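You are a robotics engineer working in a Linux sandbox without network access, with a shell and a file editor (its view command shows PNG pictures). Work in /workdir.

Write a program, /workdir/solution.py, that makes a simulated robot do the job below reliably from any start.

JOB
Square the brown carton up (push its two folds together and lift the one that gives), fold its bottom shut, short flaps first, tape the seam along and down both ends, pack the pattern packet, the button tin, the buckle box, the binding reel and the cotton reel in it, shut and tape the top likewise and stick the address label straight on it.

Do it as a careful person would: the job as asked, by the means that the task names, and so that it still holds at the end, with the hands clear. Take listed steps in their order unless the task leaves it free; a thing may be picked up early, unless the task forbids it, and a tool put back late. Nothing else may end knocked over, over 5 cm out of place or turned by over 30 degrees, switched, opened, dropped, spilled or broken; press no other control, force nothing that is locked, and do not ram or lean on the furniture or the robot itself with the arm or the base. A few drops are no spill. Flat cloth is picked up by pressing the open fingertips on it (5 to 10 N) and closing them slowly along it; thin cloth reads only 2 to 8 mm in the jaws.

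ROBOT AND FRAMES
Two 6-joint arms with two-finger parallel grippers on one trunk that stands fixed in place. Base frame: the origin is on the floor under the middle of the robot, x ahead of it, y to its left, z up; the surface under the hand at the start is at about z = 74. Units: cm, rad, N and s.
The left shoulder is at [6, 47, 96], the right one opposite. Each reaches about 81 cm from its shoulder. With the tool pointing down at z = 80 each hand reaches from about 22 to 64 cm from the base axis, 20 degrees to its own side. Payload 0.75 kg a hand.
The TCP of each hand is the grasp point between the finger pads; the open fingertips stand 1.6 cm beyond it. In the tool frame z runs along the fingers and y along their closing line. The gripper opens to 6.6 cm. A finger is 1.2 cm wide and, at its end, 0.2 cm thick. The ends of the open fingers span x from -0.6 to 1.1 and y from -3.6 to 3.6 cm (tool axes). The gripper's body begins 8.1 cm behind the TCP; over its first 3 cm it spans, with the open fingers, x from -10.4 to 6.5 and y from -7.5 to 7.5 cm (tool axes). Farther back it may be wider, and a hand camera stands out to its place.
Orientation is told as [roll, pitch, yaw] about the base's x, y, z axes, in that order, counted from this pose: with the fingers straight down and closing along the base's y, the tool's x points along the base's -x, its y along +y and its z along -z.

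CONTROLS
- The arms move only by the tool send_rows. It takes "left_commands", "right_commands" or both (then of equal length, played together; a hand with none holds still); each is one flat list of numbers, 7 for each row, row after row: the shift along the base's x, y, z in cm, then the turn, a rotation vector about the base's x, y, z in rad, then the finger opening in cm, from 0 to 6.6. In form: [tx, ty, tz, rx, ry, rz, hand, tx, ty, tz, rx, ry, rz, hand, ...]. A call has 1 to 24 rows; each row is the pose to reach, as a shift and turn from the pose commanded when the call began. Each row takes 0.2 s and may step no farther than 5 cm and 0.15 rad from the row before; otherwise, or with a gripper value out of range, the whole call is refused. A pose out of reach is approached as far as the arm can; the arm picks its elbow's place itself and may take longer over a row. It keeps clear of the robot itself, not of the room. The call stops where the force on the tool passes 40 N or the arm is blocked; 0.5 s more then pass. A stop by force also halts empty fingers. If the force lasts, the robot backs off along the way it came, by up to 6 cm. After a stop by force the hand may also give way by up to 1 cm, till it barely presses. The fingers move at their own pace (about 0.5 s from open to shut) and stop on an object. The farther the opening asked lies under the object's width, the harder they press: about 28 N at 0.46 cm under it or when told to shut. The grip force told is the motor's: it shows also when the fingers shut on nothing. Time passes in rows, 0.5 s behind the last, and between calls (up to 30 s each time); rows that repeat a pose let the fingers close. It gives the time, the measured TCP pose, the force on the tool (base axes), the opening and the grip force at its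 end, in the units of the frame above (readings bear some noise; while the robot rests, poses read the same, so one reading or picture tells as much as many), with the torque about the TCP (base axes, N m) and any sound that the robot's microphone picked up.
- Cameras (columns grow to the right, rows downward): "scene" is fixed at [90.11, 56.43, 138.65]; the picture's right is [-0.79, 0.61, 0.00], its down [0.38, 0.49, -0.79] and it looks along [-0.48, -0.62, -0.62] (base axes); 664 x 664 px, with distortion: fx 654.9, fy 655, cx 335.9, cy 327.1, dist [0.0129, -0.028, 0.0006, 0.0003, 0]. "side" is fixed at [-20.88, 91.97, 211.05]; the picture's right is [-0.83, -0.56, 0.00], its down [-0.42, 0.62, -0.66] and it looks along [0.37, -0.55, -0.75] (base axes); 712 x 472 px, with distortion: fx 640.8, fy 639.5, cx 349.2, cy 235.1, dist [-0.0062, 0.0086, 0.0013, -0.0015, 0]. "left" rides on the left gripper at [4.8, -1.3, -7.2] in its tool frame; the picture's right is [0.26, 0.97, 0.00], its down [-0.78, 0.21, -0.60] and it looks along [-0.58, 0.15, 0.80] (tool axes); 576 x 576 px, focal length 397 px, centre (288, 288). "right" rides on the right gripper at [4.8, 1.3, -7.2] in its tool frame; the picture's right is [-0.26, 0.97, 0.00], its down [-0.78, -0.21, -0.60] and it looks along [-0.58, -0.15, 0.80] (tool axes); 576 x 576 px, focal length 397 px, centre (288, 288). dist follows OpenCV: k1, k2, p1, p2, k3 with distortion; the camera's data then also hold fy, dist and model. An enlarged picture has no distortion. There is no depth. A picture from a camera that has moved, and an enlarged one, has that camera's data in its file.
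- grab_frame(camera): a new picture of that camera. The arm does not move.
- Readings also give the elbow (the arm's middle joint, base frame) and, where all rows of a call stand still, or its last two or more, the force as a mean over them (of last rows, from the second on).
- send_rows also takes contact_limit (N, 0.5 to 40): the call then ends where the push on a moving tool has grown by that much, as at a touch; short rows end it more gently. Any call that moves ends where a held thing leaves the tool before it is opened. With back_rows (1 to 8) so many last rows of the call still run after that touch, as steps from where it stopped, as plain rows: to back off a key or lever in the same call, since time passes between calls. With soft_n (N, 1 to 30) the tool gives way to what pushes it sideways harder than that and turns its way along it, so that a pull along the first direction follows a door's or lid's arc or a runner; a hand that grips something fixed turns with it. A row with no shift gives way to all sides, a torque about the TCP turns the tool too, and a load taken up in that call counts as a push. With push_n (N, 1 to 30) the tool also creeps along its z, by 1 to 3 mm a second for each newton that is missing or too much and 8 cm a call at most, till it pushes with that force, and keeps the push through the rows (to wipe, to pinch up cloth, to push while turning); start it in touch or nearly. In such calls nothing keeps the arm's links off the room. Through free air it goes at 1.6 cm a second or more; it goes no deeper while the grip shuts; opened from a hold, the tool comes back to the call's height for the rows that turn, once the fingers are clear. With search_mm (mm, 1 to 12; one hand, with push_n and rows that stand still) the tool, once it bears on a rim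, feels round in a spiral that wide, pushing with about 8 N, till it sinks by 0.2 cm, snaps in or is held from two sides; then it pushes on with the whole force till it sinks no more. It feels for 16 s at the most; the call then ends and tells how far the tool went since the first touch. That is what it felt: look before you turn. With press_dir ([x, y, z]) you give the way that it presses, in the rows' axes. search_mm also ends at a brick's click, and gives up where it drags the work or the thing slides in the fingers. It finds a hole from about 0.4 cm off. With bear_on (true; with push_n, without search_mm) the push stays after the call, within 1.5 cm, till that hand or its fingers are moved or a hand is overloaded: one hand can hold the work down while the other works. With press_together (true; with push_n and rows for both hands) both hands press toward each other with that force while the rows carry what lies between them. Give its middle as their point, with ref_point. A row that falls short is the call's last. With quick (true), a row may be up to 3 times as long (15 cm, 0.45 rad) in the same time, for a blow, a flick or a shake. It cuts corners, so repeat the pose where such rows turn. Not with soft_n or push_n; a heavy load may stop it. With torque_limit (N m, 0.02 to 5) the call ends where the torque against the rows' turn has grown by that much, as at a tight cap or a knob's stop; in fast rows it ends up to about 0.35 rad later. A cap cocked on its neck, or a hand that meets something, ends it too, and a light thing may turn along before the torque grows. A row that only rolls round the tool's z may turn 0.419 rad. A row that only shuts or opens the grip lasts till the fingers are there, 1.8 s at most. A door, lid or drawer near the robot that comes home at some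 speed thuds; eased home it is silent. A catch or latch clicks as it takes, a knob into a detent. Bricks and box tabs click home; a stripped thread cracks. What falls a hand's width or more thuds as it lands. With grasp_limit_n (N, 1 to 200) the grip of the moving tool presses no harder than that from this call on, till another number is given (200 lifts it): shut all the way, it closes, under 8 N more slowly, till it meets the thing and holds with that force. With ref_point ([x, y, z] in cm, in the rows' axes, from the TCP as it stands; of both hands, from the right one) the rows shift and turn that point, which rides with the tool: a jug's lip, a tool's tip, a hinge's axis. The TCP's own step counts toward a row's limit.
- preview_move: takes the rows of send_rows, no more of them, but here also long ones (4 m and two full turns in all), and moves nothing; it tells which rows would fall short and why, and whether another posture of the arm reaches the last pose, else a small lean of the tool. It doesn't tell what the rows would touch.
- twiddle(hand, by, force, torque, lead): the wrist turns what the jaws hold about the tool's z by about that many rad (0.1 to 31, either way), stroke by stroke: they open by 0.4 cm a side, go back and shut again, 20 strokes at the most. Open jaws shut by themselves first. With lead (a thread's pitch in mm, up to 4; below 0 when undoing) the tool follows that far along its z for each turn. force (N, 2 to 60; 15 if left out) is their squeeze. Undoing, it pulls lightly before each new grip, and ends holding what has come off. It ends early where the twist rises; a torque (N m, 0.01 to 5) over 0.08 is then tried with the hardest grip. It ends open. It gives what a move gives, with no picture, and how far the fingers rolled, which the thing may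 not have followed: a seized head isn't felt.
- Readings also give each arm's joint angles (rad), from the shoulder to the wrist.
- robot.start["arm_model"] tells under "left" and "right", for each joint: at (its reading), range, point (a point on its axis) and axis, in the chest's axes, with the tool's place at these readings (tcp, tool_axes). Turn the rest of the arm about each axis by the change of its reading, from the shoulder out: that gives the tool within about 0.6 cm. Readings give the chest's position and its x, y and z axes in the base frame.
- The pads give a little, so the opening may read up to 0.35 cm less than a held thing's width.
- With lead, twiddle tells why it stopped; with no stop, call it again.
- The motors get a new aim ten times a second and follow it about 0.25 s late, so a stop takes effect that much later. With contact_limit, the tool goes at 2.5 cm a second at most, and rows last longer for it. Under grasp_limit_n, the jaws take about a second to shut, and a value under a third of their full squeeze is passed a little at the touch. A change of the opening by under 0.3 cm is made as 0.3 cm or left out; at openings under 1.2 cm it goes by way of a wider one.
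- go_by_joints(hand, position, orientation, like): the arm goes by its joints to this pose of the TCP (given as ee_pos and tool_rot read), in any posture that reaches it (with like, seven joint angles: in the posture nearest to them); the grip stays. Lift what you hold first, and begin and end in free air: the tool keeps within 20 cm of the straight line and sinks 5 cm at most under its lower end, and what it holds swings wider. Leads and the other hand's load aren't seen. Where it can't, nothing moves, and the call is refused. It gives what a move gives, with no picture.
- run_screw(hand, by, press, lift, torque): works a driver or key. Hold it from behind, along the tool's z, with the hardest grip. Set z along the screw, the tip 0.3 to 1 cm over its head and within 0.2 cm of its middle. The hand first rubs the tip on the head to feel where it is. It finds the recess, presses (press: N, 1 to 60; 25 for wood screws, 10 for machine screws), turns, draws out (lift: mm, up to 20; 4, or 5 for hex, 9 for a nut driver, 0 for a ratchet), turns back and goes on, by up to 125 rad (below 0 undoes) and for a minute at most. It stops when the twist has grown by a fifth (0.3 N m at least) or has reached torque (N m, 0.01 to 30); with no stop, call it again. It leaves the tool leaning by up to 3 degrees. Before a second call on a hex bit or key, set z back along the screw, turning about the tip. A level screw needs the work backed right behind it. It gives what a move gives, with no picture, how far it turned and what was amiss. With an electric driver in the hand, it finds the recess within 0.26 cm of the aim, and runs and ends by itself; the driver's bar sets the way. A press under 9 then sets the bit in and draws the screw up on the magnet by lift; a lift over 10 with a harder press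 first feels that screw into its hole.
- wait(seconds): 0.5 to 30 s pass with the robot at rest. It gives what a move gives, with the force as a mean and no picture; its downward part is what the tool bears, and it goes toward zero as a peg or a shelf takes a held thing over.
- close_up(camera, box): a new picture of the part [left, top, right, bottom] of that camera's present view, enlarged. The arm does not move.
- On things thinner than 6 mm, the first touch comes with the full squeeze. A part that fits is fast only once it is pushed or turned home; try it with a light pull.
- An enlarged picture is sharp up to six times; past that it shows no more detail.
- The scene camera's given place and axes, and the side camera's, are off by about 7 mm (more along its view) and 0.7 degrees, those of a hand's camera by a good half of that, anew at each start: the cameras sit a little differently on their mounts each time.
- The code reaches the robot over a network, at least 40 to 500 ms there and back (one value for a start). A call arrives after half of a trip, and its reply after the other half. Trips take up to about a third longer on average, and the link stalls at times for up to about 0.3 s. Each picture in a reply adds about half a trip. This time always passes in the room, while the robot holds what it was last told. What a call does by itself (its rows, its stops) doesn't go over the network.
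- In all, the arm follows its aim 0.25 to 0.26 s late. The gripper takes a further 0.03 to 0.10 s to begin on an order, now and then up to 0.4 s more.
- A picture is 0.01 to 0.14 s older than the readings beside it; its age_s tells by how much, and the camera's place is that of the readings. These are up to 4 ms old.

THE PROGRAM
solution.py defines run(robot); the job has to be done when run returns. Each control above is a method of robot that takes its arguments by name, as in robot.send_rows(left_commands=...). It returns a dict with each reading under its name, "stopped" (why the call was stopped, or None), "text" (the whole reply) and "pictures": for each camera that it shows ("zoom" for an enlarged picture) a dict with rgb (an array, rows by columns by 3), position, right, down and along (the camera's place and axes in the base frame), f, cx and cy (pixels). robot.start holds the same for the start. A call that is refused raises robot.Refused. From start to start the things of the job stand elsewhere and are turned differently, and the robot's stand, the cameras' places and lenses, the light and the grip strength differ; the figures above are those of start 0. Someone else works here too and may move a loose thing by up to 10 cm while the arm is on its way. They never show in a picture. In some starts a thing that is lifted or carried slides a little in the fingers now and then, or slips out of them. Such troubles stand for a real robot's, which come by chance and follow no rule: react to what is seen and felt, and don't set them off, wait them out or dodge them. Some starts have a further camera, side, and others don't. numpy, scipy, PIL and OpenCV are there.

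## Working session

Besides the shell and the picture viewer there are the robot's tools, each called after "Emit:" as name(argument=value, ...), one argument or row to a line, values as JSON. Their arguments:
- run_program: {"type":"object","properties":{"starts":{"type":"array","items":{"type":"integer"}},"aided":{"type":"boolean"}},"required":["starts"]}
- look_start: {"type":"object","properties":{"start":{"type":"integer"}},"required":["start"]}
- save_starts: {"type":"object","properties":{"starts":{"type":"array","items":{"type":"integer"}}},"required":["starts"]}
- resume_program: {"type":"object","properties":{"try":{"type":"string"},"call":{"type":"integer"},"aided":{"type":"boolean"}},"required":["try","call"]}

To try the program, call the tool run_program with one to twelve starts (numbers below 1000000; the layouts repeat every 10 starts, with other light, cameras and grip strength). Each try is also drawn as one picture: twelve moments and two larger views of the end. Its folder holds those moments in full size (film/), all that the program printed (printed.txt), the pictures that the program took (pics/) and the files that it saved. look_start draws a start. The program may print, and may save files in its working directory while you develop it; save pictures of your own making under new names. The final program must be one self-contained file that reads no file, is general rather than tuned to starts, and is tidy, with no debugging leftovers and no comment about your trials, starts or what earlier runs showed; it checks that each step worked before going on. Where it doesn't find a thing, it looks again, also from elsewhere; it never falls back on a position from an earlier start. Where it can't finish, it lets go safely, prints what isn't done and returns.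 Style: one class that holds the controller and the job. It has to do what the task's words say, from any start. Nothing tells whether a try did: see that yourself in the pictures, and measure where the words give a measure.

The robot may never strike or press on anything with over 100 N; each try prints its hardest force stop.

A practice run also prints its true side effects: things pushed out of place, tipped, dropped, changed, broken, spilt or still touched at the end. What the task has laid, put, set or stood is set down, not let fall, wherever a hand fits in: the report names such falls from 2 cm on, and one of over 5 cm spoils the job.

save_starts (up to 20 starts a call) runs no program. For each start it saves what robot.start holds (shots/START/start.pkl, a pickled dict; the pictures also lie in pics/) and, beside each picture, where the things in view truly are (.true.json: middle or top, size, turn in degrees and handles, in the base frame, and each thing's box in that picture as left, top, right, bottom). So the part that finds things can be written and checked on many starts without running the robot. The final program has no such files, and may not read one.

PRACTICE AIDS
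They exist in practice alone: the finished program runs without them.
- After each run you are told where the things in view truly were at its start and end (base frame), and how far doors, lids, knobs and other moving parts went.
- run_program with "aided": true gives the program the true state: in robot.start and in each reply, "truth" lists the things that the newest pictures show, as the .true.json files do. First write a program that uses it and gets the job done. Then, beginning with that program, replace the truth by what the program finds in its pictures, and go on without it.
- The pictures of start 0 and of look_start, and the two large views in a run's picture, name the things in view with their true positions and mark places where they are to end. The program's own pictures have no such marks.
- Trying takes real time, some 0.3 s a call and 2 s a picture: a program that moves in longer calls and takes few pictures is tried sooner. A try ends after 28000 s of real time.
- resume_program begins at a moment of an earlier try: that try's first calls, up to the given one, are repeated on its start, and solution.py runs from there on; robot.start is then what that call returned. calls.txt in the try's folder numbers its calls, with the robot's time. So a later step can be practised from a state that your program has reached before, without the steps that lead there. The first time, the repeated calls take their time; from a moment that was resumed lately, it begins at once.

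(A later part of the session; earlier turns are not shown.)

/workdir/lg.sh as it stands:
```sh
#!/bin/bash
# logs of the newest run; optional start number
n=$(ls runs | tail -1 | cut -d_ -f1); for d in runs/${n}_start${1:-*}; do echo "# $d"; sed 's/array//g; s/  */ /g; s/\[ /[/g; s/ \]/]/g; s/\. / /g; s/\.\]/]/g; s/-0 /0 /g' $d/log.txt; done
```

```bash
cd /workdir; cp -r src old/src068 2>/dev/null; wc -l src/*; ./lg.sh | grep -E "^# |TROUBLE|!!|MOVED.*(tin|reel|box|packet)|#[0-9]+ tape" | grep -v heard:snap | cut -c1-200 | head -150
```

```text
  174 src/00_head.py
  341 src/05_sight.py
    5 src/09_class.py
  180 src/10_motion.py
  170 src/20_look.py
  163 src/30_square.py
  160 src/40_turn.py
  225 src/50_tape.py
   41 src/60_flip.py
  112 src/70_pack.py
   65 src/80_label.py
   30 src/85_job.py
  113 src/90_dev.py
 1779 total
# runs/068_start122
== #153 tape the bottom t293 real612
#223 tape heard True
#231 tape [([1.7, 1.7]), ([8.4, 8.6, 8.4, 8.7, 8.2, 7.8, 8.5, 8.2, 8.1, 8.7, 8.3, 8.8, 9.2, 8.7, 8.7, 8.8, 8.6], dtype=float32), ([11.8, 10.7])]
 MOVED #393 pattern packet [39 1.8 75.7] [36.3 -4 75.7] near16
 MOVED #393 button tin [38.6 -2.8 77.9] [39.9 -6.8 77.9] near14
 MOVED #393 buckle box [39 3.9 77.8] [34.5 -2.9 77.8] near16
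 MOVED #393 binding reel [38.6 -2.1 80.2] [39.4 -6.5 80.2] near12
 MOVED #393 cotton reel [38.5 -8.1 77.2] [44.4 -9.8 77.2] near15
 MOVED #407 button tin [39.8 -7 78.1] [40.9 -6.2 77.9] near14
 MOVED #407 binding reel [39.3 -6.7 80.4] [40.3 -5.9 80.2] near13
 MOVED #407 cotton reel [44.4 -9.8 77.4] [45.7 -8.6 77.2] near17
== #422 tape the top t795 real1647
#492 tape heard True
#500 tape [([2.2, 2]), ([9 , 8.5, 8.7, 8.2, 8.8, 9.1, 8.7, 8.9, 8.5, 8.3, 8.9, 8.6, 9 , 8.7, 8.6, 8.9, 9.3], dtype=float32), ([10 , 9.1])]
 !! #511 take_label:1594 right hand out of reach, approached as far as the arm can:row 4 (row 4: the arm would meet the robot's body;
# runs/068_start130
 MOVED #93 pattern packet [46.2 17.1 75.9] [46.3 19.2 75.9] near29
== #155 tape the bottom t223 real501
#223 tape heard True
#231 tape [([2.4, 1.8]), ([9.7, 9.4, 10.1, 9.8, 9.8, 10.2, 9.8, 9.6, 9.9, 9.6, 9.7, 9.1, 9.4, 9.3, 9.3, 8.9, 9.2], dtype=float32), ([10.1, 8.2])]
 MOVED #394 pattern packet [38.7 1.9 75.7] [37.4 -4 75.7] near17
 MOVED #394 button tin [38.5 -1.5 77.9] [40.3 -6 77.9] near14
 MOVED #394 buckle box [38.6 4.8 77.8] [35 -2.5 77.8] near16
 MOVED #394 binding reel [38.5 -1.2 80.2] [39.9 -5.8 80.2] near13
 MOVED #394 cotton reel [38.8 -6.8 77.2] [44.8 -8.7 77.2] near16
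== #423 tape the top t579 real1336
#493 tape heard True
#501 tape [([1.9, 1.5]), ([10.6, 9.5, 9.6, 9.6, 9.7, 9.6, 10.1, 9.2, 9.4, 9.5, 9.6, 9.6, 9.4, 10 , 8.9, 9.1, 9.8], dtype=float32), ([7.9, 4.5])]
# runs/068_start132
== #152 tape the bottom t227 real563
#220 tape heard True
#228 tape [([1.9, 1.8]), ([9.7, 9.5, 9.5, 9.4, 9.1, 9 , 8.8, 8.9, 8.4, 8.4, 8.7, 8.2, 8.9, 8.8, 8.4, 8.7, 8.6], dtype=float32), ([10.8, 9.3])]
 MOVED #360 cotton reel [42.7 52.4 77.4] [43.5 49.8 77.4] near6
 MOVED #361 cotton reel [43.5 49.8 77.4] [44.8 45.6 77.4] near9
 MOVED #405 pattern packet [39.5 1.7 75.7] [36.9 -4.5 75.7] near16
 MOVED #405 button tin [39.1 -2.4 77.9] [40.2 -7 77.9] near14
 MOVED #405 buckle box [39.4 4.1 77.8] [34.9 -3.1 77.8] near15
 MOVED #405 binding reel [39.2 -2.2 80.2] [40 -6.8 80.2] near12
 MOVED #405 cotton reel [38.9 -8.2 77.2] [44.9 -10.3 77.2] near15
== #434 tape the top t613 real1520
#503 tape heard True
#511 tape [([1.8, 1.6]), ([9.8, 9.5, 9.2, 9.3, 9.1, 9.3, 9.1, 8.9, 8.8, 8.5, 8.1, 8.5, 8.7, 8.7, 8.9, 8.5, 8.2], dtype=float32), ([5 , 3.7])]
 !! #520 take_label:1594 right hand out of reach, approached as far as the arm can:row 4 (row 4: the arm would meet the robot's body;
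 MOVED #533 pattern packet [37.5 -5.1 75.7] [34 -3.3 75.7] near12
 MOVED #533 button tin [41 -7.3 77.9] [37.2 -5.8 77.9] near12
 MOVED #533 buckle box [35.4 -4 77.8] [31.9 -2 77.8] near10
 MOVED #533 binding reel [40.8 -7.1 80.2] [37.1 -5.7 80.2] near10
 MOVED #533 cotton reel [46.1 -10.1 77.2] [42 -9.1 77.2] near16
# runs/068_start136
== #157 tape the bottom t236 real526
#226 tape heard True
#234 tape [([1.8, 1.9]), ([9.2, 9.7, 10.1, 9.9, 10.2, 10 , 9.8, 10 , 9.8, 9.9, 10.3, 9.7, 9.8, 9.7, 9.4, 9.4, 9.6], dtype=float32), ([10.2, 10.1])]
 MOVED #398 pattern packet [38.6 1.2 75.8] [36.7 -4.6 75.7] near17
 MOVED #398 button tin [38.3 -2.6 78] [39.8 -6.9 77.9] near14
 MOVED #398 buckle box [38.5 3.6 77.9] [34.6 -3.3 77.8] near16
 MOVED #398 binding reel [38.4 -2.2 80.3] [39.6 -6.5 80.2] near13
 MOVED #398 cotton reel [37.9 -8.3 77.3] [44.3 -10.2 77.2] near16
 MOVED #412 cotton reel [44.4 -10.2 77.4] [45.3 -9.4 77.2] near18
== #427 tape the top t611 real1390
#497 tape heard True
#505 tape [([1.8, 1.6]), ([9.6, 9.7, 10 , 10.1, 9.6, 9.9, 9.7, 9.3, 9.3, 9.4, 9.6, 9.6, 9 , 8.4, 8.3, 8.4, 8.1], dtype=float32), ([11.2, 10.8])]
# runs/068_start137
== #150 tape the bottom t232 real584
#219 tape heard True
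#227 tape [([3.2, 2.9]), ([8.9, 9.2, 9.6, 9.6, 9.2, 9.5, 8.8, 9.3, 9.1, 8.4, 8.4, 9.3, 8.5, 8.9, 8.7, 8.7, 8.3], dtype=float32), ([11.4, 9.4])]
 MOVED #391 pattern packet [39 1.8 75.7] [37.5 -4.4 75.7] near16
 MOVED #391 button tin [38.9 -1.7 77.9] [40.5 -6.3 77.9] near14
 MOVED #391 buckle box [39.2 4.5 77.8] [35.3 -2.9 77.9] near15
 MOVED #391 binding reel [38.8 -1.2 80.2] [40 -6.1 80.2] near12
 MOVED #391 cotton reel [38.2 -7.3 77.2] [44.9 -9.8 77.2] near15
 MOVED #405 cotton reel [45 -9.7 77.3] [45.9 -8.9 77.2] near17
== #420 tape the top t612 real1537
#490 tape heard True
#498 tape [([2.4, 1.7]), ([9.6, 9.4, 9.1, 9.7, 9 , 8.9, 9.4, 9 , 8.5, 8.6, 9 , 9.4, 9.1, 8.8, 9 , 8.5, 8.4], dtype=float32), ([9.7, 5.7])]
# runs/068_start139
== #153 tape the bottom t236 real535
#222 tape heard True
#230 tape [([2.6, 2.4]), ([8.9, 8.6, 8.8, 8.7, 8.8, 8.6, 8.3, 8.6, 8.7, 8.2, 8.8, 8.5, 8.3, 7.8, 8 , 8.4, 8.1], dtype=float32), ([10.6, 10.5])]
 MOVED #396 pattern packet [39.4 1.7 75.7] [37.5 -4.2 75.8] near16
 MOVED #396 button tin [39.2 -2.2 77.9] [40.7 -6.5 78] near13
 MOVED #396 buckle box [39.5 4.3 77.8] [35.4 -2.7 77.9] near15
 MOVED #396 binding reel [39.2 -1.8 80.2] [40.4 -6.2 80.3] near12
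 MOVED #396 cotton reel [39 -7.7 77.2] [45.2 -9.6 77.3] near15
== #425 tape the top t621 real1426
#497 tape heard True
#505 tape [([2.5, 2.4]), ([9.2, 8.8, 9.1, 8.9, 8.9, 8.7, 8.8, 8.5, 8.6, 8.5, 8.5, 8.5, 8.3, 8.2, 8 , 8.2, 7.8], dtype=float32), ([9.4, 8.5])]
# runs/068_start140
== #144 tape the bottom t290 real622
#227 tape heard False
#298 tape heard True
#306 tape [([2.1, 2.2]), ([9.2, 9.3, 10 , 9.5, 9.8, 9.9, 9.5, 9.5, 9 , 7.5, 9 , 9.2, 8.8, 9.7, 8.5, 9 , 9.2], dtype=float32), ([0 , 8.9])]
#379 tape heard True
#387 tape [([2.1, 2]), ([8.9, 9.3, 9.7, 9.2, 9.6, 9 , 9.3, 9.5, 8.8, 8.8, 9.1, 8.8, 9.2, 9.3, 8.8, 8.9, 8.9], dtype=float32), ([0.1, 9])]
TROUBLE tape the bottom Trouble('the tape does not cover the seam and both ends') ['tape:1418']
# runs/068_start141
== #151 tape the bottom t246 real526
#220 tape heard True
#228 tape [([1.6, 1.4]), ([9.9, 9.5, 10.8, 10.5, 10.1, 10.2, 10 , 10.2, 10.1, 7.4, 8 , 7.8, 9.6, 8.6, 8.1, 7.8, 7.9], dtype=float32), ([11.6, 10.3])]
 MOVED #394 pattern packet [39.4 1.8 75.7] [36.9 -4.1 75.7] near17
 MOVED #394 button tin [39.1 -2.3 77.9] [40.2 -6.6 77.9] near14
 MOVED #394 buckle box [39.4 4 77.8] [35.1 -3 77.8] near16
 MOVED #394 binding reel [39.2 -2 80.2] [40 -6.4 80.2] near13
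 MOVED #394 cotton reel [38.9 -7.8 77.2] [44.6 -9.8 77.2] near16
 MOVED #408 cotton reel [44.7 -9.7 77.3] [45.5 -8.8 77.2] near18
== #423 tape the top t662 real1446
#493 tape heard True
#501 tape [([1.1, 1.5]), ([9.6, 10.2, 10.2, 10.5, 10.5, 10.2, 10.5, 10.6, 10.2, 7.6, 7.1, 7.7, 9.2, 9.1, 8.1, 7.8, 7.9], dtype=float32), ([11.3, 11.6])]
 MOVED #522 pattern packet [37.6 -4.9 75.7] [35.9 -4.2 75.7] near13
 MOVED #522 button tin [41.1 -6.9 77.9] [39.3 -6.5 77.9] near14
 MOVED #522 buckle box [35.6 -3.9 77.8] [33.9 -3.1 77.8] near11
 MOVED #522 binding reel [40.8 -6.7 80.2] [39 -6.3 80.2] near12
 MOVED #522 cotton reel [45.9 -9.6 77.2] [44 -9.4 77.2] near18
# runs/068_start143
== #154 tape the bottom t233 real582
#224 tape heard True
#232 tape [([2.5, 1.9]), ([8.8, 9.1, 9.5, 10 , 9.8, 9.3, 9.4, 9.2, 8.5, 8.5, 9.1, 8.6, 8.7, 8.8, 8.5, 8.5, 8.2], dtype=float32), ([5.8, 5.5])]
 MOVED #396 pattern packet [38.7 2.1 75.7] [37 -4 75.8] near17
 MOVED #396 button tin [38.2 -1.9 77.9] [40.2 -6.5 78] near14
 MOVED #396 buckle box [38.8 4.8 77.8] [34.7 -2.6 77.9] near16
 MOVED #396 binding reel [38.3 -1.3 80.2] [39.7 -6.2 80.3] near12
 MOVED #396 cotton reel [38.1 -6.9 77.2] [44.4 -9.2 77.3] near16
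 MOVED #404 pattern packet [37 -4 75.7] [38.1 -3.6 76.1] near13
 MOVED #404 button tin [40.2 -6.5 77.9] [41.3 -6 78.4] near9
 MOVED #404 binding reel [39.7 -6.2 80.2] [40.7 -5.7 80.7] near8
 MOVED #404 cotton reel [44.4 -9.2 77.2] [45.9 -8.1 77.8] near9
== #425 tape the top t625 real1545
#492 tape heard True
#500 tape [([1.9, 1.9]), ([9 , 9.4, 9.1, 9.5, 9.4, 9.8, 9.5, 9.3, 8.8, 9.3, 9.2, 8.7, 8.7, 9 , 8.3, 8.3, 9.2], dtype=float32), ([5.3, 3.9])]
# runs/068_start144
== #155 tape the bottom t278 real654
#225 tape heard True
#233 tape [([3.2, 2.6]), ([9 , 8.9, 9.6, 9.2, 9.4, 8.7, 8 , 8.8, 8 , 7.8, 8.5, 8.5, 8.3, 8.5, 8 , 8.2, 7.9], dtype=float32), ([8.9, 9.6])]
 MOVED #397 pattern packet [39 2.5 75.7] [37.6 -4 75.7] near16
 MOVED #397 button tin [38.6 -1.4 77.9] [40.8 -6.4 77.9] near14
 MOVED #397 buckle box [38.9 5.4 77.8] [35.1 -2.5 77.8] near15
 MOVED #397 binding reel [38.7 -1 80.2] [40.5 -6.1 80.2] near12
 MOVED #397 cotton reel [38.6 -7.1 77.2] [45.6 -9.4 77.2] near16
== #426 tape the top t720 real1685
#497 tape heard True
#505 tape [([2.4, 2]), ([9.3, 8.9, 9.2, 9.2, 9.1, 9.2, 8.5, 8.5, 8.2, 8.3, 7.9, 7.8, 7.7, 8 , 7.7, 8.2, 8], dtype=float32), ([9.7, 7.3])]
# runs/068_start145
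== #157 tape the bottom t239 real533
#227 tape heard True
#235 tape [([2.3, 1.9]), ([9 , 8.8, 8.6, 8.2, 8.2, 8.1, 7.7, 8.1, 7.9, 7.8, 8.4, 8.4, 8.9, 9.1, 8.3, 8.5, 8.3], dtype=float32), ([9.3, 9.3])]
 MOVED #397 pattern packet [39.3 1.7 75.7] [37.1 -4.3 75.7] near16
 MOVED #397 button tin [39.2 -2 77.9] [40.3 -6.3 77.9] near14
 MOVED #397 buckle box [39.3 4.5 77.8] [34.8 -2.9 77.8] near15
 MOVED #397 binding reel [39.1 -1.5 80.2] [39.9 -6.1 80.2] near12
 MOVED #397 cotton reel [38.6 -7.8 77.2] [44.9 -9.8 77.2] near15
```

```bash
cd /workdir; ls
```

```text
base.py
dry.py
drymore.py
ed.py
exp.py
fake.py
fit2.py
fit3.pkl
fit3.py
fit4.py
fit_0044.jpg
fit_0047.jpg
fit_0062.jpg
fit_0071.jpg
fit_0076.jpg
fit_0088.jpg
fit_0093.jpg
fit_0103.jpg
fit_0108.jpg
fit_0115.jpg
fit_0126.jpg
fitk.py
geo.py
keys
kin.py
last.sh
lastn.sh
lastz.sh
lg.sh
lib.py
log.txt
mk.sh
mkkeys.py
mont.py
old
pics
reach.py
rec.pkl
runs
shots
solution.py
src
start0
t1.py
t10.py
t11.py
t12.py
t13.py
t14.py
t15.py
t16.py
t17.py
t18.py
t18b.py
t19.py
t2.py
t20.py
t21.py
t22.py
t23.py
t24.py
t25.py
t26.py
t27.py
t28.py
t29.py
t3.py
t30.py
t31.py
t32.py
t33.py
t34.py
t35.py
t36.py
t37.py
t38.py
t39.py
t4.py
t40.py
t41.py
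t42.py
t43.py
t44.py
t45.py
t46.py
t47.py
t48.py
t49.py
t5.py
t50.py
t51.py
t52.py
t53.py
t54.py
t55.py
t6.py
t7.py
t8.py
t9.py
tcam.py
v
views.pkl
vis.py
vp.py
which
```

```bash
cd /workdir; cat src/50_tape.py; cat t54.py; cat t53.py
```

```text
    # ---------------------------------------------------------------- taping

    @staticmethod
    def gun_grasp(tilt):
        return tool_axes(vec(sind(tilt), 0, -cosd(tilt)), vec(0, -1, 0))

    def holding(self, point, G, at=np.zeros(3), force=np.zeros(3), bear=1.0):
        """The right hand's pose that brings a spot of the gun to a point, with the gun's axes G, and its push there."""
        tilt, forth, up = self.grasp
        handle = HANDLE + vec(forth, 0, up)
        return (point + G @ (handle - at), G @ self.gun_grasp(tilt), None,
                wrench(force, G @ (at - handle)) + wrench(UP * 4 * bear, G @ (vec(3, 0, 0) - handle)))

    def held_gun(self, pose, grasp):
        """The gun's middle and axes with the right hand at a pose."""
        G = pose[1] @ self.gun_grasp(grasp[0]).T
        return pose[0] - G @ (HANDLE + vec(grasp[1], 0, grasp[2])), G

    def roller(self, pose):
        centre, G = self.held_gun(pose, self.grasp)
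        return centre + G @ ROLLER

    def over_gun(self, x, y, yaw, rise, bear=1.0):
        """The pose for the gun at its resting place or above it, as little askew as the forearm's range allows."""
        def pose(askew, rise):
            G = turn(UP, yaw + askew) @ turn(vec(0, -1, 0), np.interp(rise, [2, 12], [0, 18]) + 45 - self.grasp[0])
            return self.holding(vec(x, y, TABLE + 3.8 + rise) + turn(UP, yaw) @ HANDLE, G, HANDLE, bear=bear)

        def cost(askew):
            rolls = vec(*(postures("right", *pose(askew, rise)[:2])[0][3] for rise in (0, 12)), now if abs(now) > 2.5 else np.nan)
            return abs(askew - 0.1) + 99 * (np.abs(rolls[:2] - self.offset["right"][3]).max() > 2.93 or np.nanmax(rolls) - np.nanmin(rolls) > 3)

        now = self.planned["right"][3]
        return pose(min(range(-15, 16), key=cost), rise)

    def swing_gun(self, goal):
        """Carry the gun between its resting place and the carton, by way of a high pose well off the carton."""
        roll = (self.planned["right"][3] + postures("right", *goal[:2])[0][3]) / 2
        for pose in (forward("right", vec(0.1 - 0.2 * roll, -0.25, 1.85, roll, 0.9, 0)), goal[:2]):
            self.swing(False, right=pose)

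    def sight_gun(self):
        """Look how the gun sits in the right hand."""
        def shape(*grasp):
            return gun_solids(*self.held_gun(self.pose("right"), grasp))

        views = [self.view(camera, self.pose("right")[0], 20) for camera in ("right", *self.fixed)]
        grasp, against, length = match(views, gun_masks, shape, [self.grasp], [5, 0.7, 0.5], (1.5, 5))
        if self.reply["right_finger_gap"] < 1.2:
            raise Trouble("the tape gun has left the hand")
        if against < 0.3 and length > 5:
            self.grasp = grasp
        self.load["right"] = [(GUN_OUTLINE - HANDLE - vec(self.grasp[1], 0, self.grasp[2])) @ self.gun_grasp(self.grasp[0])]

    def take_gun(self):
        def approach(*place):
            self.swing(right=(*self.over_gun(*place, 10)[:2], OPEN))

        for _ in range(4):
            self.grasp = vec(45, 0, 0)
            place = self.close_in(TAPE_GUN, "right", self.gun, approach, self.fixed)
            self.gun = place[:3]
            self.move(2, right=self.over_gun(*self.gun, 2.5, 0))
            self.settle("right")
            if self.still_there(TAPE_GUN, "right", place, self.fixed):
                self.move(1.5, right=self.over_gun(*self.gun, 0, 0))
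                self.grip("right", 0)
            self.note(f"gun gap {self.reply['right_finger_gap']} q {self.joints('right')}")
            if 1.7 < self.reply["right_finger_gap"] < 2.8:
                break
            self.grip("right", OPEN)
            self.move(2, right=self.over_gun(*self.gun, 10, 0))
        else:
            raise Trouble("the tape gun's handle is not caught")
        self.follow(1.5, right=[self.over_gun(*self.gun, rise) for rise in (2, 12)])
        self.grasp[0] += 5
        self.sight_gun()

    def return_gun(self):
        self.swing_gun(self.over_gun(*self.gun, 12))
        self.sight_gun()
        self.follow(2, right=[self.over_gun(*self.gun, rise) for rise in (12, 2)])
        self.settle("right")
        self.follow(0.7, right=[self.over_gun(*self.gun, 0), self.over_gun(*self.gun, -0.3, 0)])
        self.note("gun down", vec(*self.gun[:2], 78), 18)
        self.grip("right", OPEN)
        del self.load["right"]
        self.follow(2, right=[self.over_gun(*self.gun, rise, 0) for rise in (2, 12)])

    def roll_tape(self):
        """Roll the tape up the right end, along the seam and down the left end, while the left hand holds the flaps down.

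        False if a bare stretch was not heard to take tape."""
        top, way, bare = self.rim + UP * 0.25, self.along, not self.taped
        across, half, miss, heard = np.cross(way, UP), LONG / 2 + CARD, np.zeros(3), []

        def on(a, z, facing, lean, force=0.0, clear=0.0):
            """The roller at the carton's outline, `a` along and `z` above the top's middle; the handle leans ahead by `lean`."""
            normal = UP * cosd(facing) + way * sind(facing)
            nose = -UP * cosd(lean) - way * sind(lean)
            G = np.column_stack([nose, np.cross(nose, across), -across])
            return self.holding(top + way * a + UP * z + normal * (ROLLER_RADIUS + clear) + miss, G, ROLLER, -normal * force)

        def roll(*stops):
            """Pass the stops, and make up for what the gun gives in the grip as it swings about the handle."""
            self.follow(1.0, right=[on(*stop) for stop in stops])
            heard.extend(re.findall("rip", self.reply.get("heard") or ""))
            _, _, facing, _, force, *_ = stops[-1]
            normal, roller = UP * cosd(facing) + way * sind(facing), self.roller(self.pose("right"))
            off = roller - self.roller(self.aim["right"])
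            lag = off @ normal * (force > 0)
            miss[:] += (normal - UP * 0.8 * (facing > 0)) * np.clip(1.2 * lag, -1.4, 1.4) - across * ((roller - top) @ across) / 2
            self.rolled(top, way, miss, off)
            if np.linalg.norm(off) > 4 or np.abs(miss).max() > 4 or self.reply["right_finger_gap"] < 1.2:
                raise Trouble("the tape gun does not follow the carton")
            return lag

        def align():
            """From the left hand, see how far the roller is beside the seam, and make up for that."""
            view, roller = self.view("left"), self.roller(self.pose("right"))
            ahead = np.linspace(3, 8, 12) + max((roller - top) @ way, -half)
            seam, depth = stripe(view, -np.log(view.light), top + np.outer(ahead, way), across, 0.3)
            strip, height = stripe(view, view.red + view.yellow / 2, roller + np.outer(np.linspace(0, 2, 6), UP), across, 4.8)
            self.kept("left", [view], f"seam {seam:.2f} {depth:.2f} strip {strip:.2f} {height:.2f}")
            if height > 0.2 and depth > 0.4:
                top[:] += across * (seam - strip)

        def lay(facing, force, *spots):
            """Press the roller on at one spot and roll it to the others; again and harder, until tape is heard to pay out."""
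            for harder in (0, 2, 4) if bare else (2,):
                stops, heard[:] = [(a, z, facing, lean, force + harder) for a, z, lean in spots], []
                for _ in range(4):
                    if roll(stops[0]) > -0.45:
                        break
                for stop in stops[1:]:
                    roll(stop)
                if heard or not bare or harder == 4:
                    return bool(heard) or not bare
                roll((*stops[-1][:4], 0, 2), (*stops[0][:4], 0, 2))

        self.swing_gun(on(-half, 2, -90, -10, 0, 3))
        self.sight_gun()
        self.move(right=on(-half, 2, -90, -10, 0, 2))
        self.settle("right")
        self.bear("left", 20)
        align()
        roll((-half, 1, -90, -10, 0, 2), (-half, -5.2, -90, -10, 0, 2), (-half, -5.2, -90, -10, 0, 1))
        whole = lay(-90, 6, (-half, -5.2, -10), (-half, -4, -10))
        roll((-half, -1, -90, -10, 6))
        roll((-half, 1, -90, -10, 2), (-half, 2.5, -90, -8, 0))
        miss -= way * (miss @ way) * 0.7
        align()
        roll((1.2 - half, 0, 0, 0, 0, 1.3), (1.2 - half, 0, 0, 0, 0, 0.5))
        if not lay(0, 9, (1.2 - half, 0, 0), (-7, 0, 8), (-3, 0, 10)):
            raise Trouble("the tape does not take on the seam")
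        align()
        level, self.taped = miss[2], True
        self.move(left=self.shifted("left", UP * 4 + way * 3))
        self.settle("left")
        spot, R = self.rim + across * 6 + way * 4, self.leaning(-across, 32)
        self.follow(left=[(*at_tip(spot + UP * 4 + way * 3, R), OPEN), at_tip(spot + UP * 1.05, R)])
        self.bear("left", 20)
        whole &= lay(0, 9, (-2.5, 0, 12), (3, 0, 30), (half - 2.5, 0, 50))
        for beyond in (2.2, 3.4, 4.6):
            if roll((half + beyond, 0, 0, 55, 8)) < -1.45:
                break
        miss += UP * (level - miss[2]) + way * (beyond - 2.2 - miss @ way / 2)
        roll((half, -2.2, 90, 55, 0, 1))
        whole &= lay(90, 5, (half, -2.2, 55), (half, -3.7, 55), (half, -5.5, 55))
        roll((half, -5.5, 90, 50, 0, 3), (half, -4, 90, 40, 0, 7))
        miss[:] = 0
        roll((half, 5, 90, 30, 0, 7), (half - 6, 11, 90, 25, 0, 2))
        return whole

    def shows_tape(self):
        """Whether tape is seen all along the seam and on both ends."""
        def contrast(view, spot, normal):
            pixels = project(view, spot + np.outer([-5, -1, 1, 5], np.cross(self.along, UP))).astype(int)
            if unit(view.origin - spot) @ normal < 0.2 or (pixels < 0).any() or (pixels >= view.light.shape[::-1]).any():
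                return np.nan
            tints = np.array([image[pixels[:, 1], pixels[:, 0]] for image in (view.red, view.yellow, np.log(view.light))])
            return np.abs(tints[:, 1:3, None] - tints[:, None, ::3]).sum(axis=0).min()

        top, views, ends = self.rim + UP * 0.25, [self.view(camera, self.rim) for camera in self.fixed], {}
        for hand in HANDS:
            out = -self.along * MIRROR[hand]
            edge = top + out * (LONG / 2 + CARD)
            ends[hand] = [(edge - UP * z, out) for z in (1.6, 3.7)]
            look = max(self.outlooks(hand, edge, 20, 34), key=lambda q: unit(carried(self.lens[hand], *forward(hand, q)).origin - edge) @ out)
            self.swing(**{hand: forward(hand, look)})
            views.append(self.view(hand))
            self.park(hand)
        seam = [(top + self.along * a, UP) for a in np.arange(-10, 10.1, 1.25)]
        right, left, seam = (np.fmax.reduce([[contrast(view, *spot) for spot in spots] for view in views]) for spots in (ends["right"], ends["left"], seam))
        self.kept("tape", views, f"{[(10 * s).round(1) for s in (right, seam, left)]}")
        return not ((right < 0.06).any() or (left < 0.12).any() or (seam < 0.13).sum() > 1)

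    def tape(self):
        """Tape the seam and both ends, and go over them again if a stretch stays bare."""
        self.taped = False
        for _ in range(3):
            if self.taped:
                R = turn(UP, 12) @ tool_axes(-self.along * sind(40) - UP * cosd(40), np.cross(self.along, UP))
                self.swing(left=(*at_tip(self.rim + self.along * 6.7 + UP * 4, R), 4.6))
                self.move(1.5, left=at_tip(self.rim + self.along * 6.7 + UP * CARD, R))
            self.take_gun()
            try:
                whole = self.roll_tape()
            except Trouble as why:
                self.note(f"TROUBLE in pass {why}")
                whole = False
                self.adopt("right")
                self.move(2, right=self.shifted("right", UP * 12))
            if self.taped:
                self.move(left=self.shifted("left", UP * 8))
                self.settle("left")
                self.park("left")
            self.return_gun()
            self.park("right")
            self.sight([90] * 4, hands=HANDS if self.taped else ["right"])
            self.note(f"tape heard {whole}")
            if whole and self.shows_tape():
                return
        raise Trouble("the tape does not cover the seam and both ends")
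from vp import *
import sys
from solution import *
rows=[]
for d in sorted(glob.glob(f'runs/{sys.argv[1]}_start*')):
    ims=[]
    for r in load(d[5:],lambda r:r['tag']=='tape'):
        al=r['along']; ac=np.cross(al,UP); top=r['rim']+UP*0.25
        for v,sg in ((r['views'][-1],-1),(r['views'][-2],1)):
            z,b=np.meshgrid(np.arange(1,-10.5,-0.1),np.arange(-4.5,4.5,0.1),indexing='ij'); P=top+al*sg*(LONG/2+CARD)+z[...,None]*UP+b[...,None]*ac
            im=np.nan_to_num(np.stack([sampled(v,v.rgb[...,c],P) for c in range(3)],-1))+2; g=np.log(im[...,0]/im[...,2]); base=np.median(g[20:,:10]); 
            t=np.clip(128+(g-base)*(450 if sg<0 else 130),0,255).astype(np.uint8); t=np.stack([t]*3,-1); t[10::10,:6]=(255,0,0); t[60,:14]=(0,255,0); t[:,-1]=255; ims.append(t)
    if ims:
        im=np.hstack(ims+[ims[0]*0]*(4-len(ims)))[:,:360].copy(); cv2.putText(im,d[-3:],(20,110),0,0.4,(255,255,0)); rows.append(im)
rows+=[rows[0]*0]*(-len(rows)%4); cv2.imwrite('v/m.png',np.vstack([np.hstack(rows[i:i+4]) for i in range(0,len(rows),4)])[...,::-1])
from vp import *
import sys
from solution import *
ims=[]
for a in sys.argv[2:]:
    s,k=a.split(':'); R=load(f'{sys.argv[1]}_start{s}',lambda r:r['tag']=='tape'); r=R[int(k)]
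    for v in (r['views'][0],r['views'][-2],r['views'][-1]):
        px=project(v,block(r['rim']-UP*3,turn(UP,azimuth(r['along'])),(25,17,8))); lo=np.maximum(px.min(0),0).astype(int); hi=px.max(0).astype(int)
        ims.append(v.rgb[lo[1]:hi[1],lo[0]:hi[0]])
sheet(ims,6,260)
```

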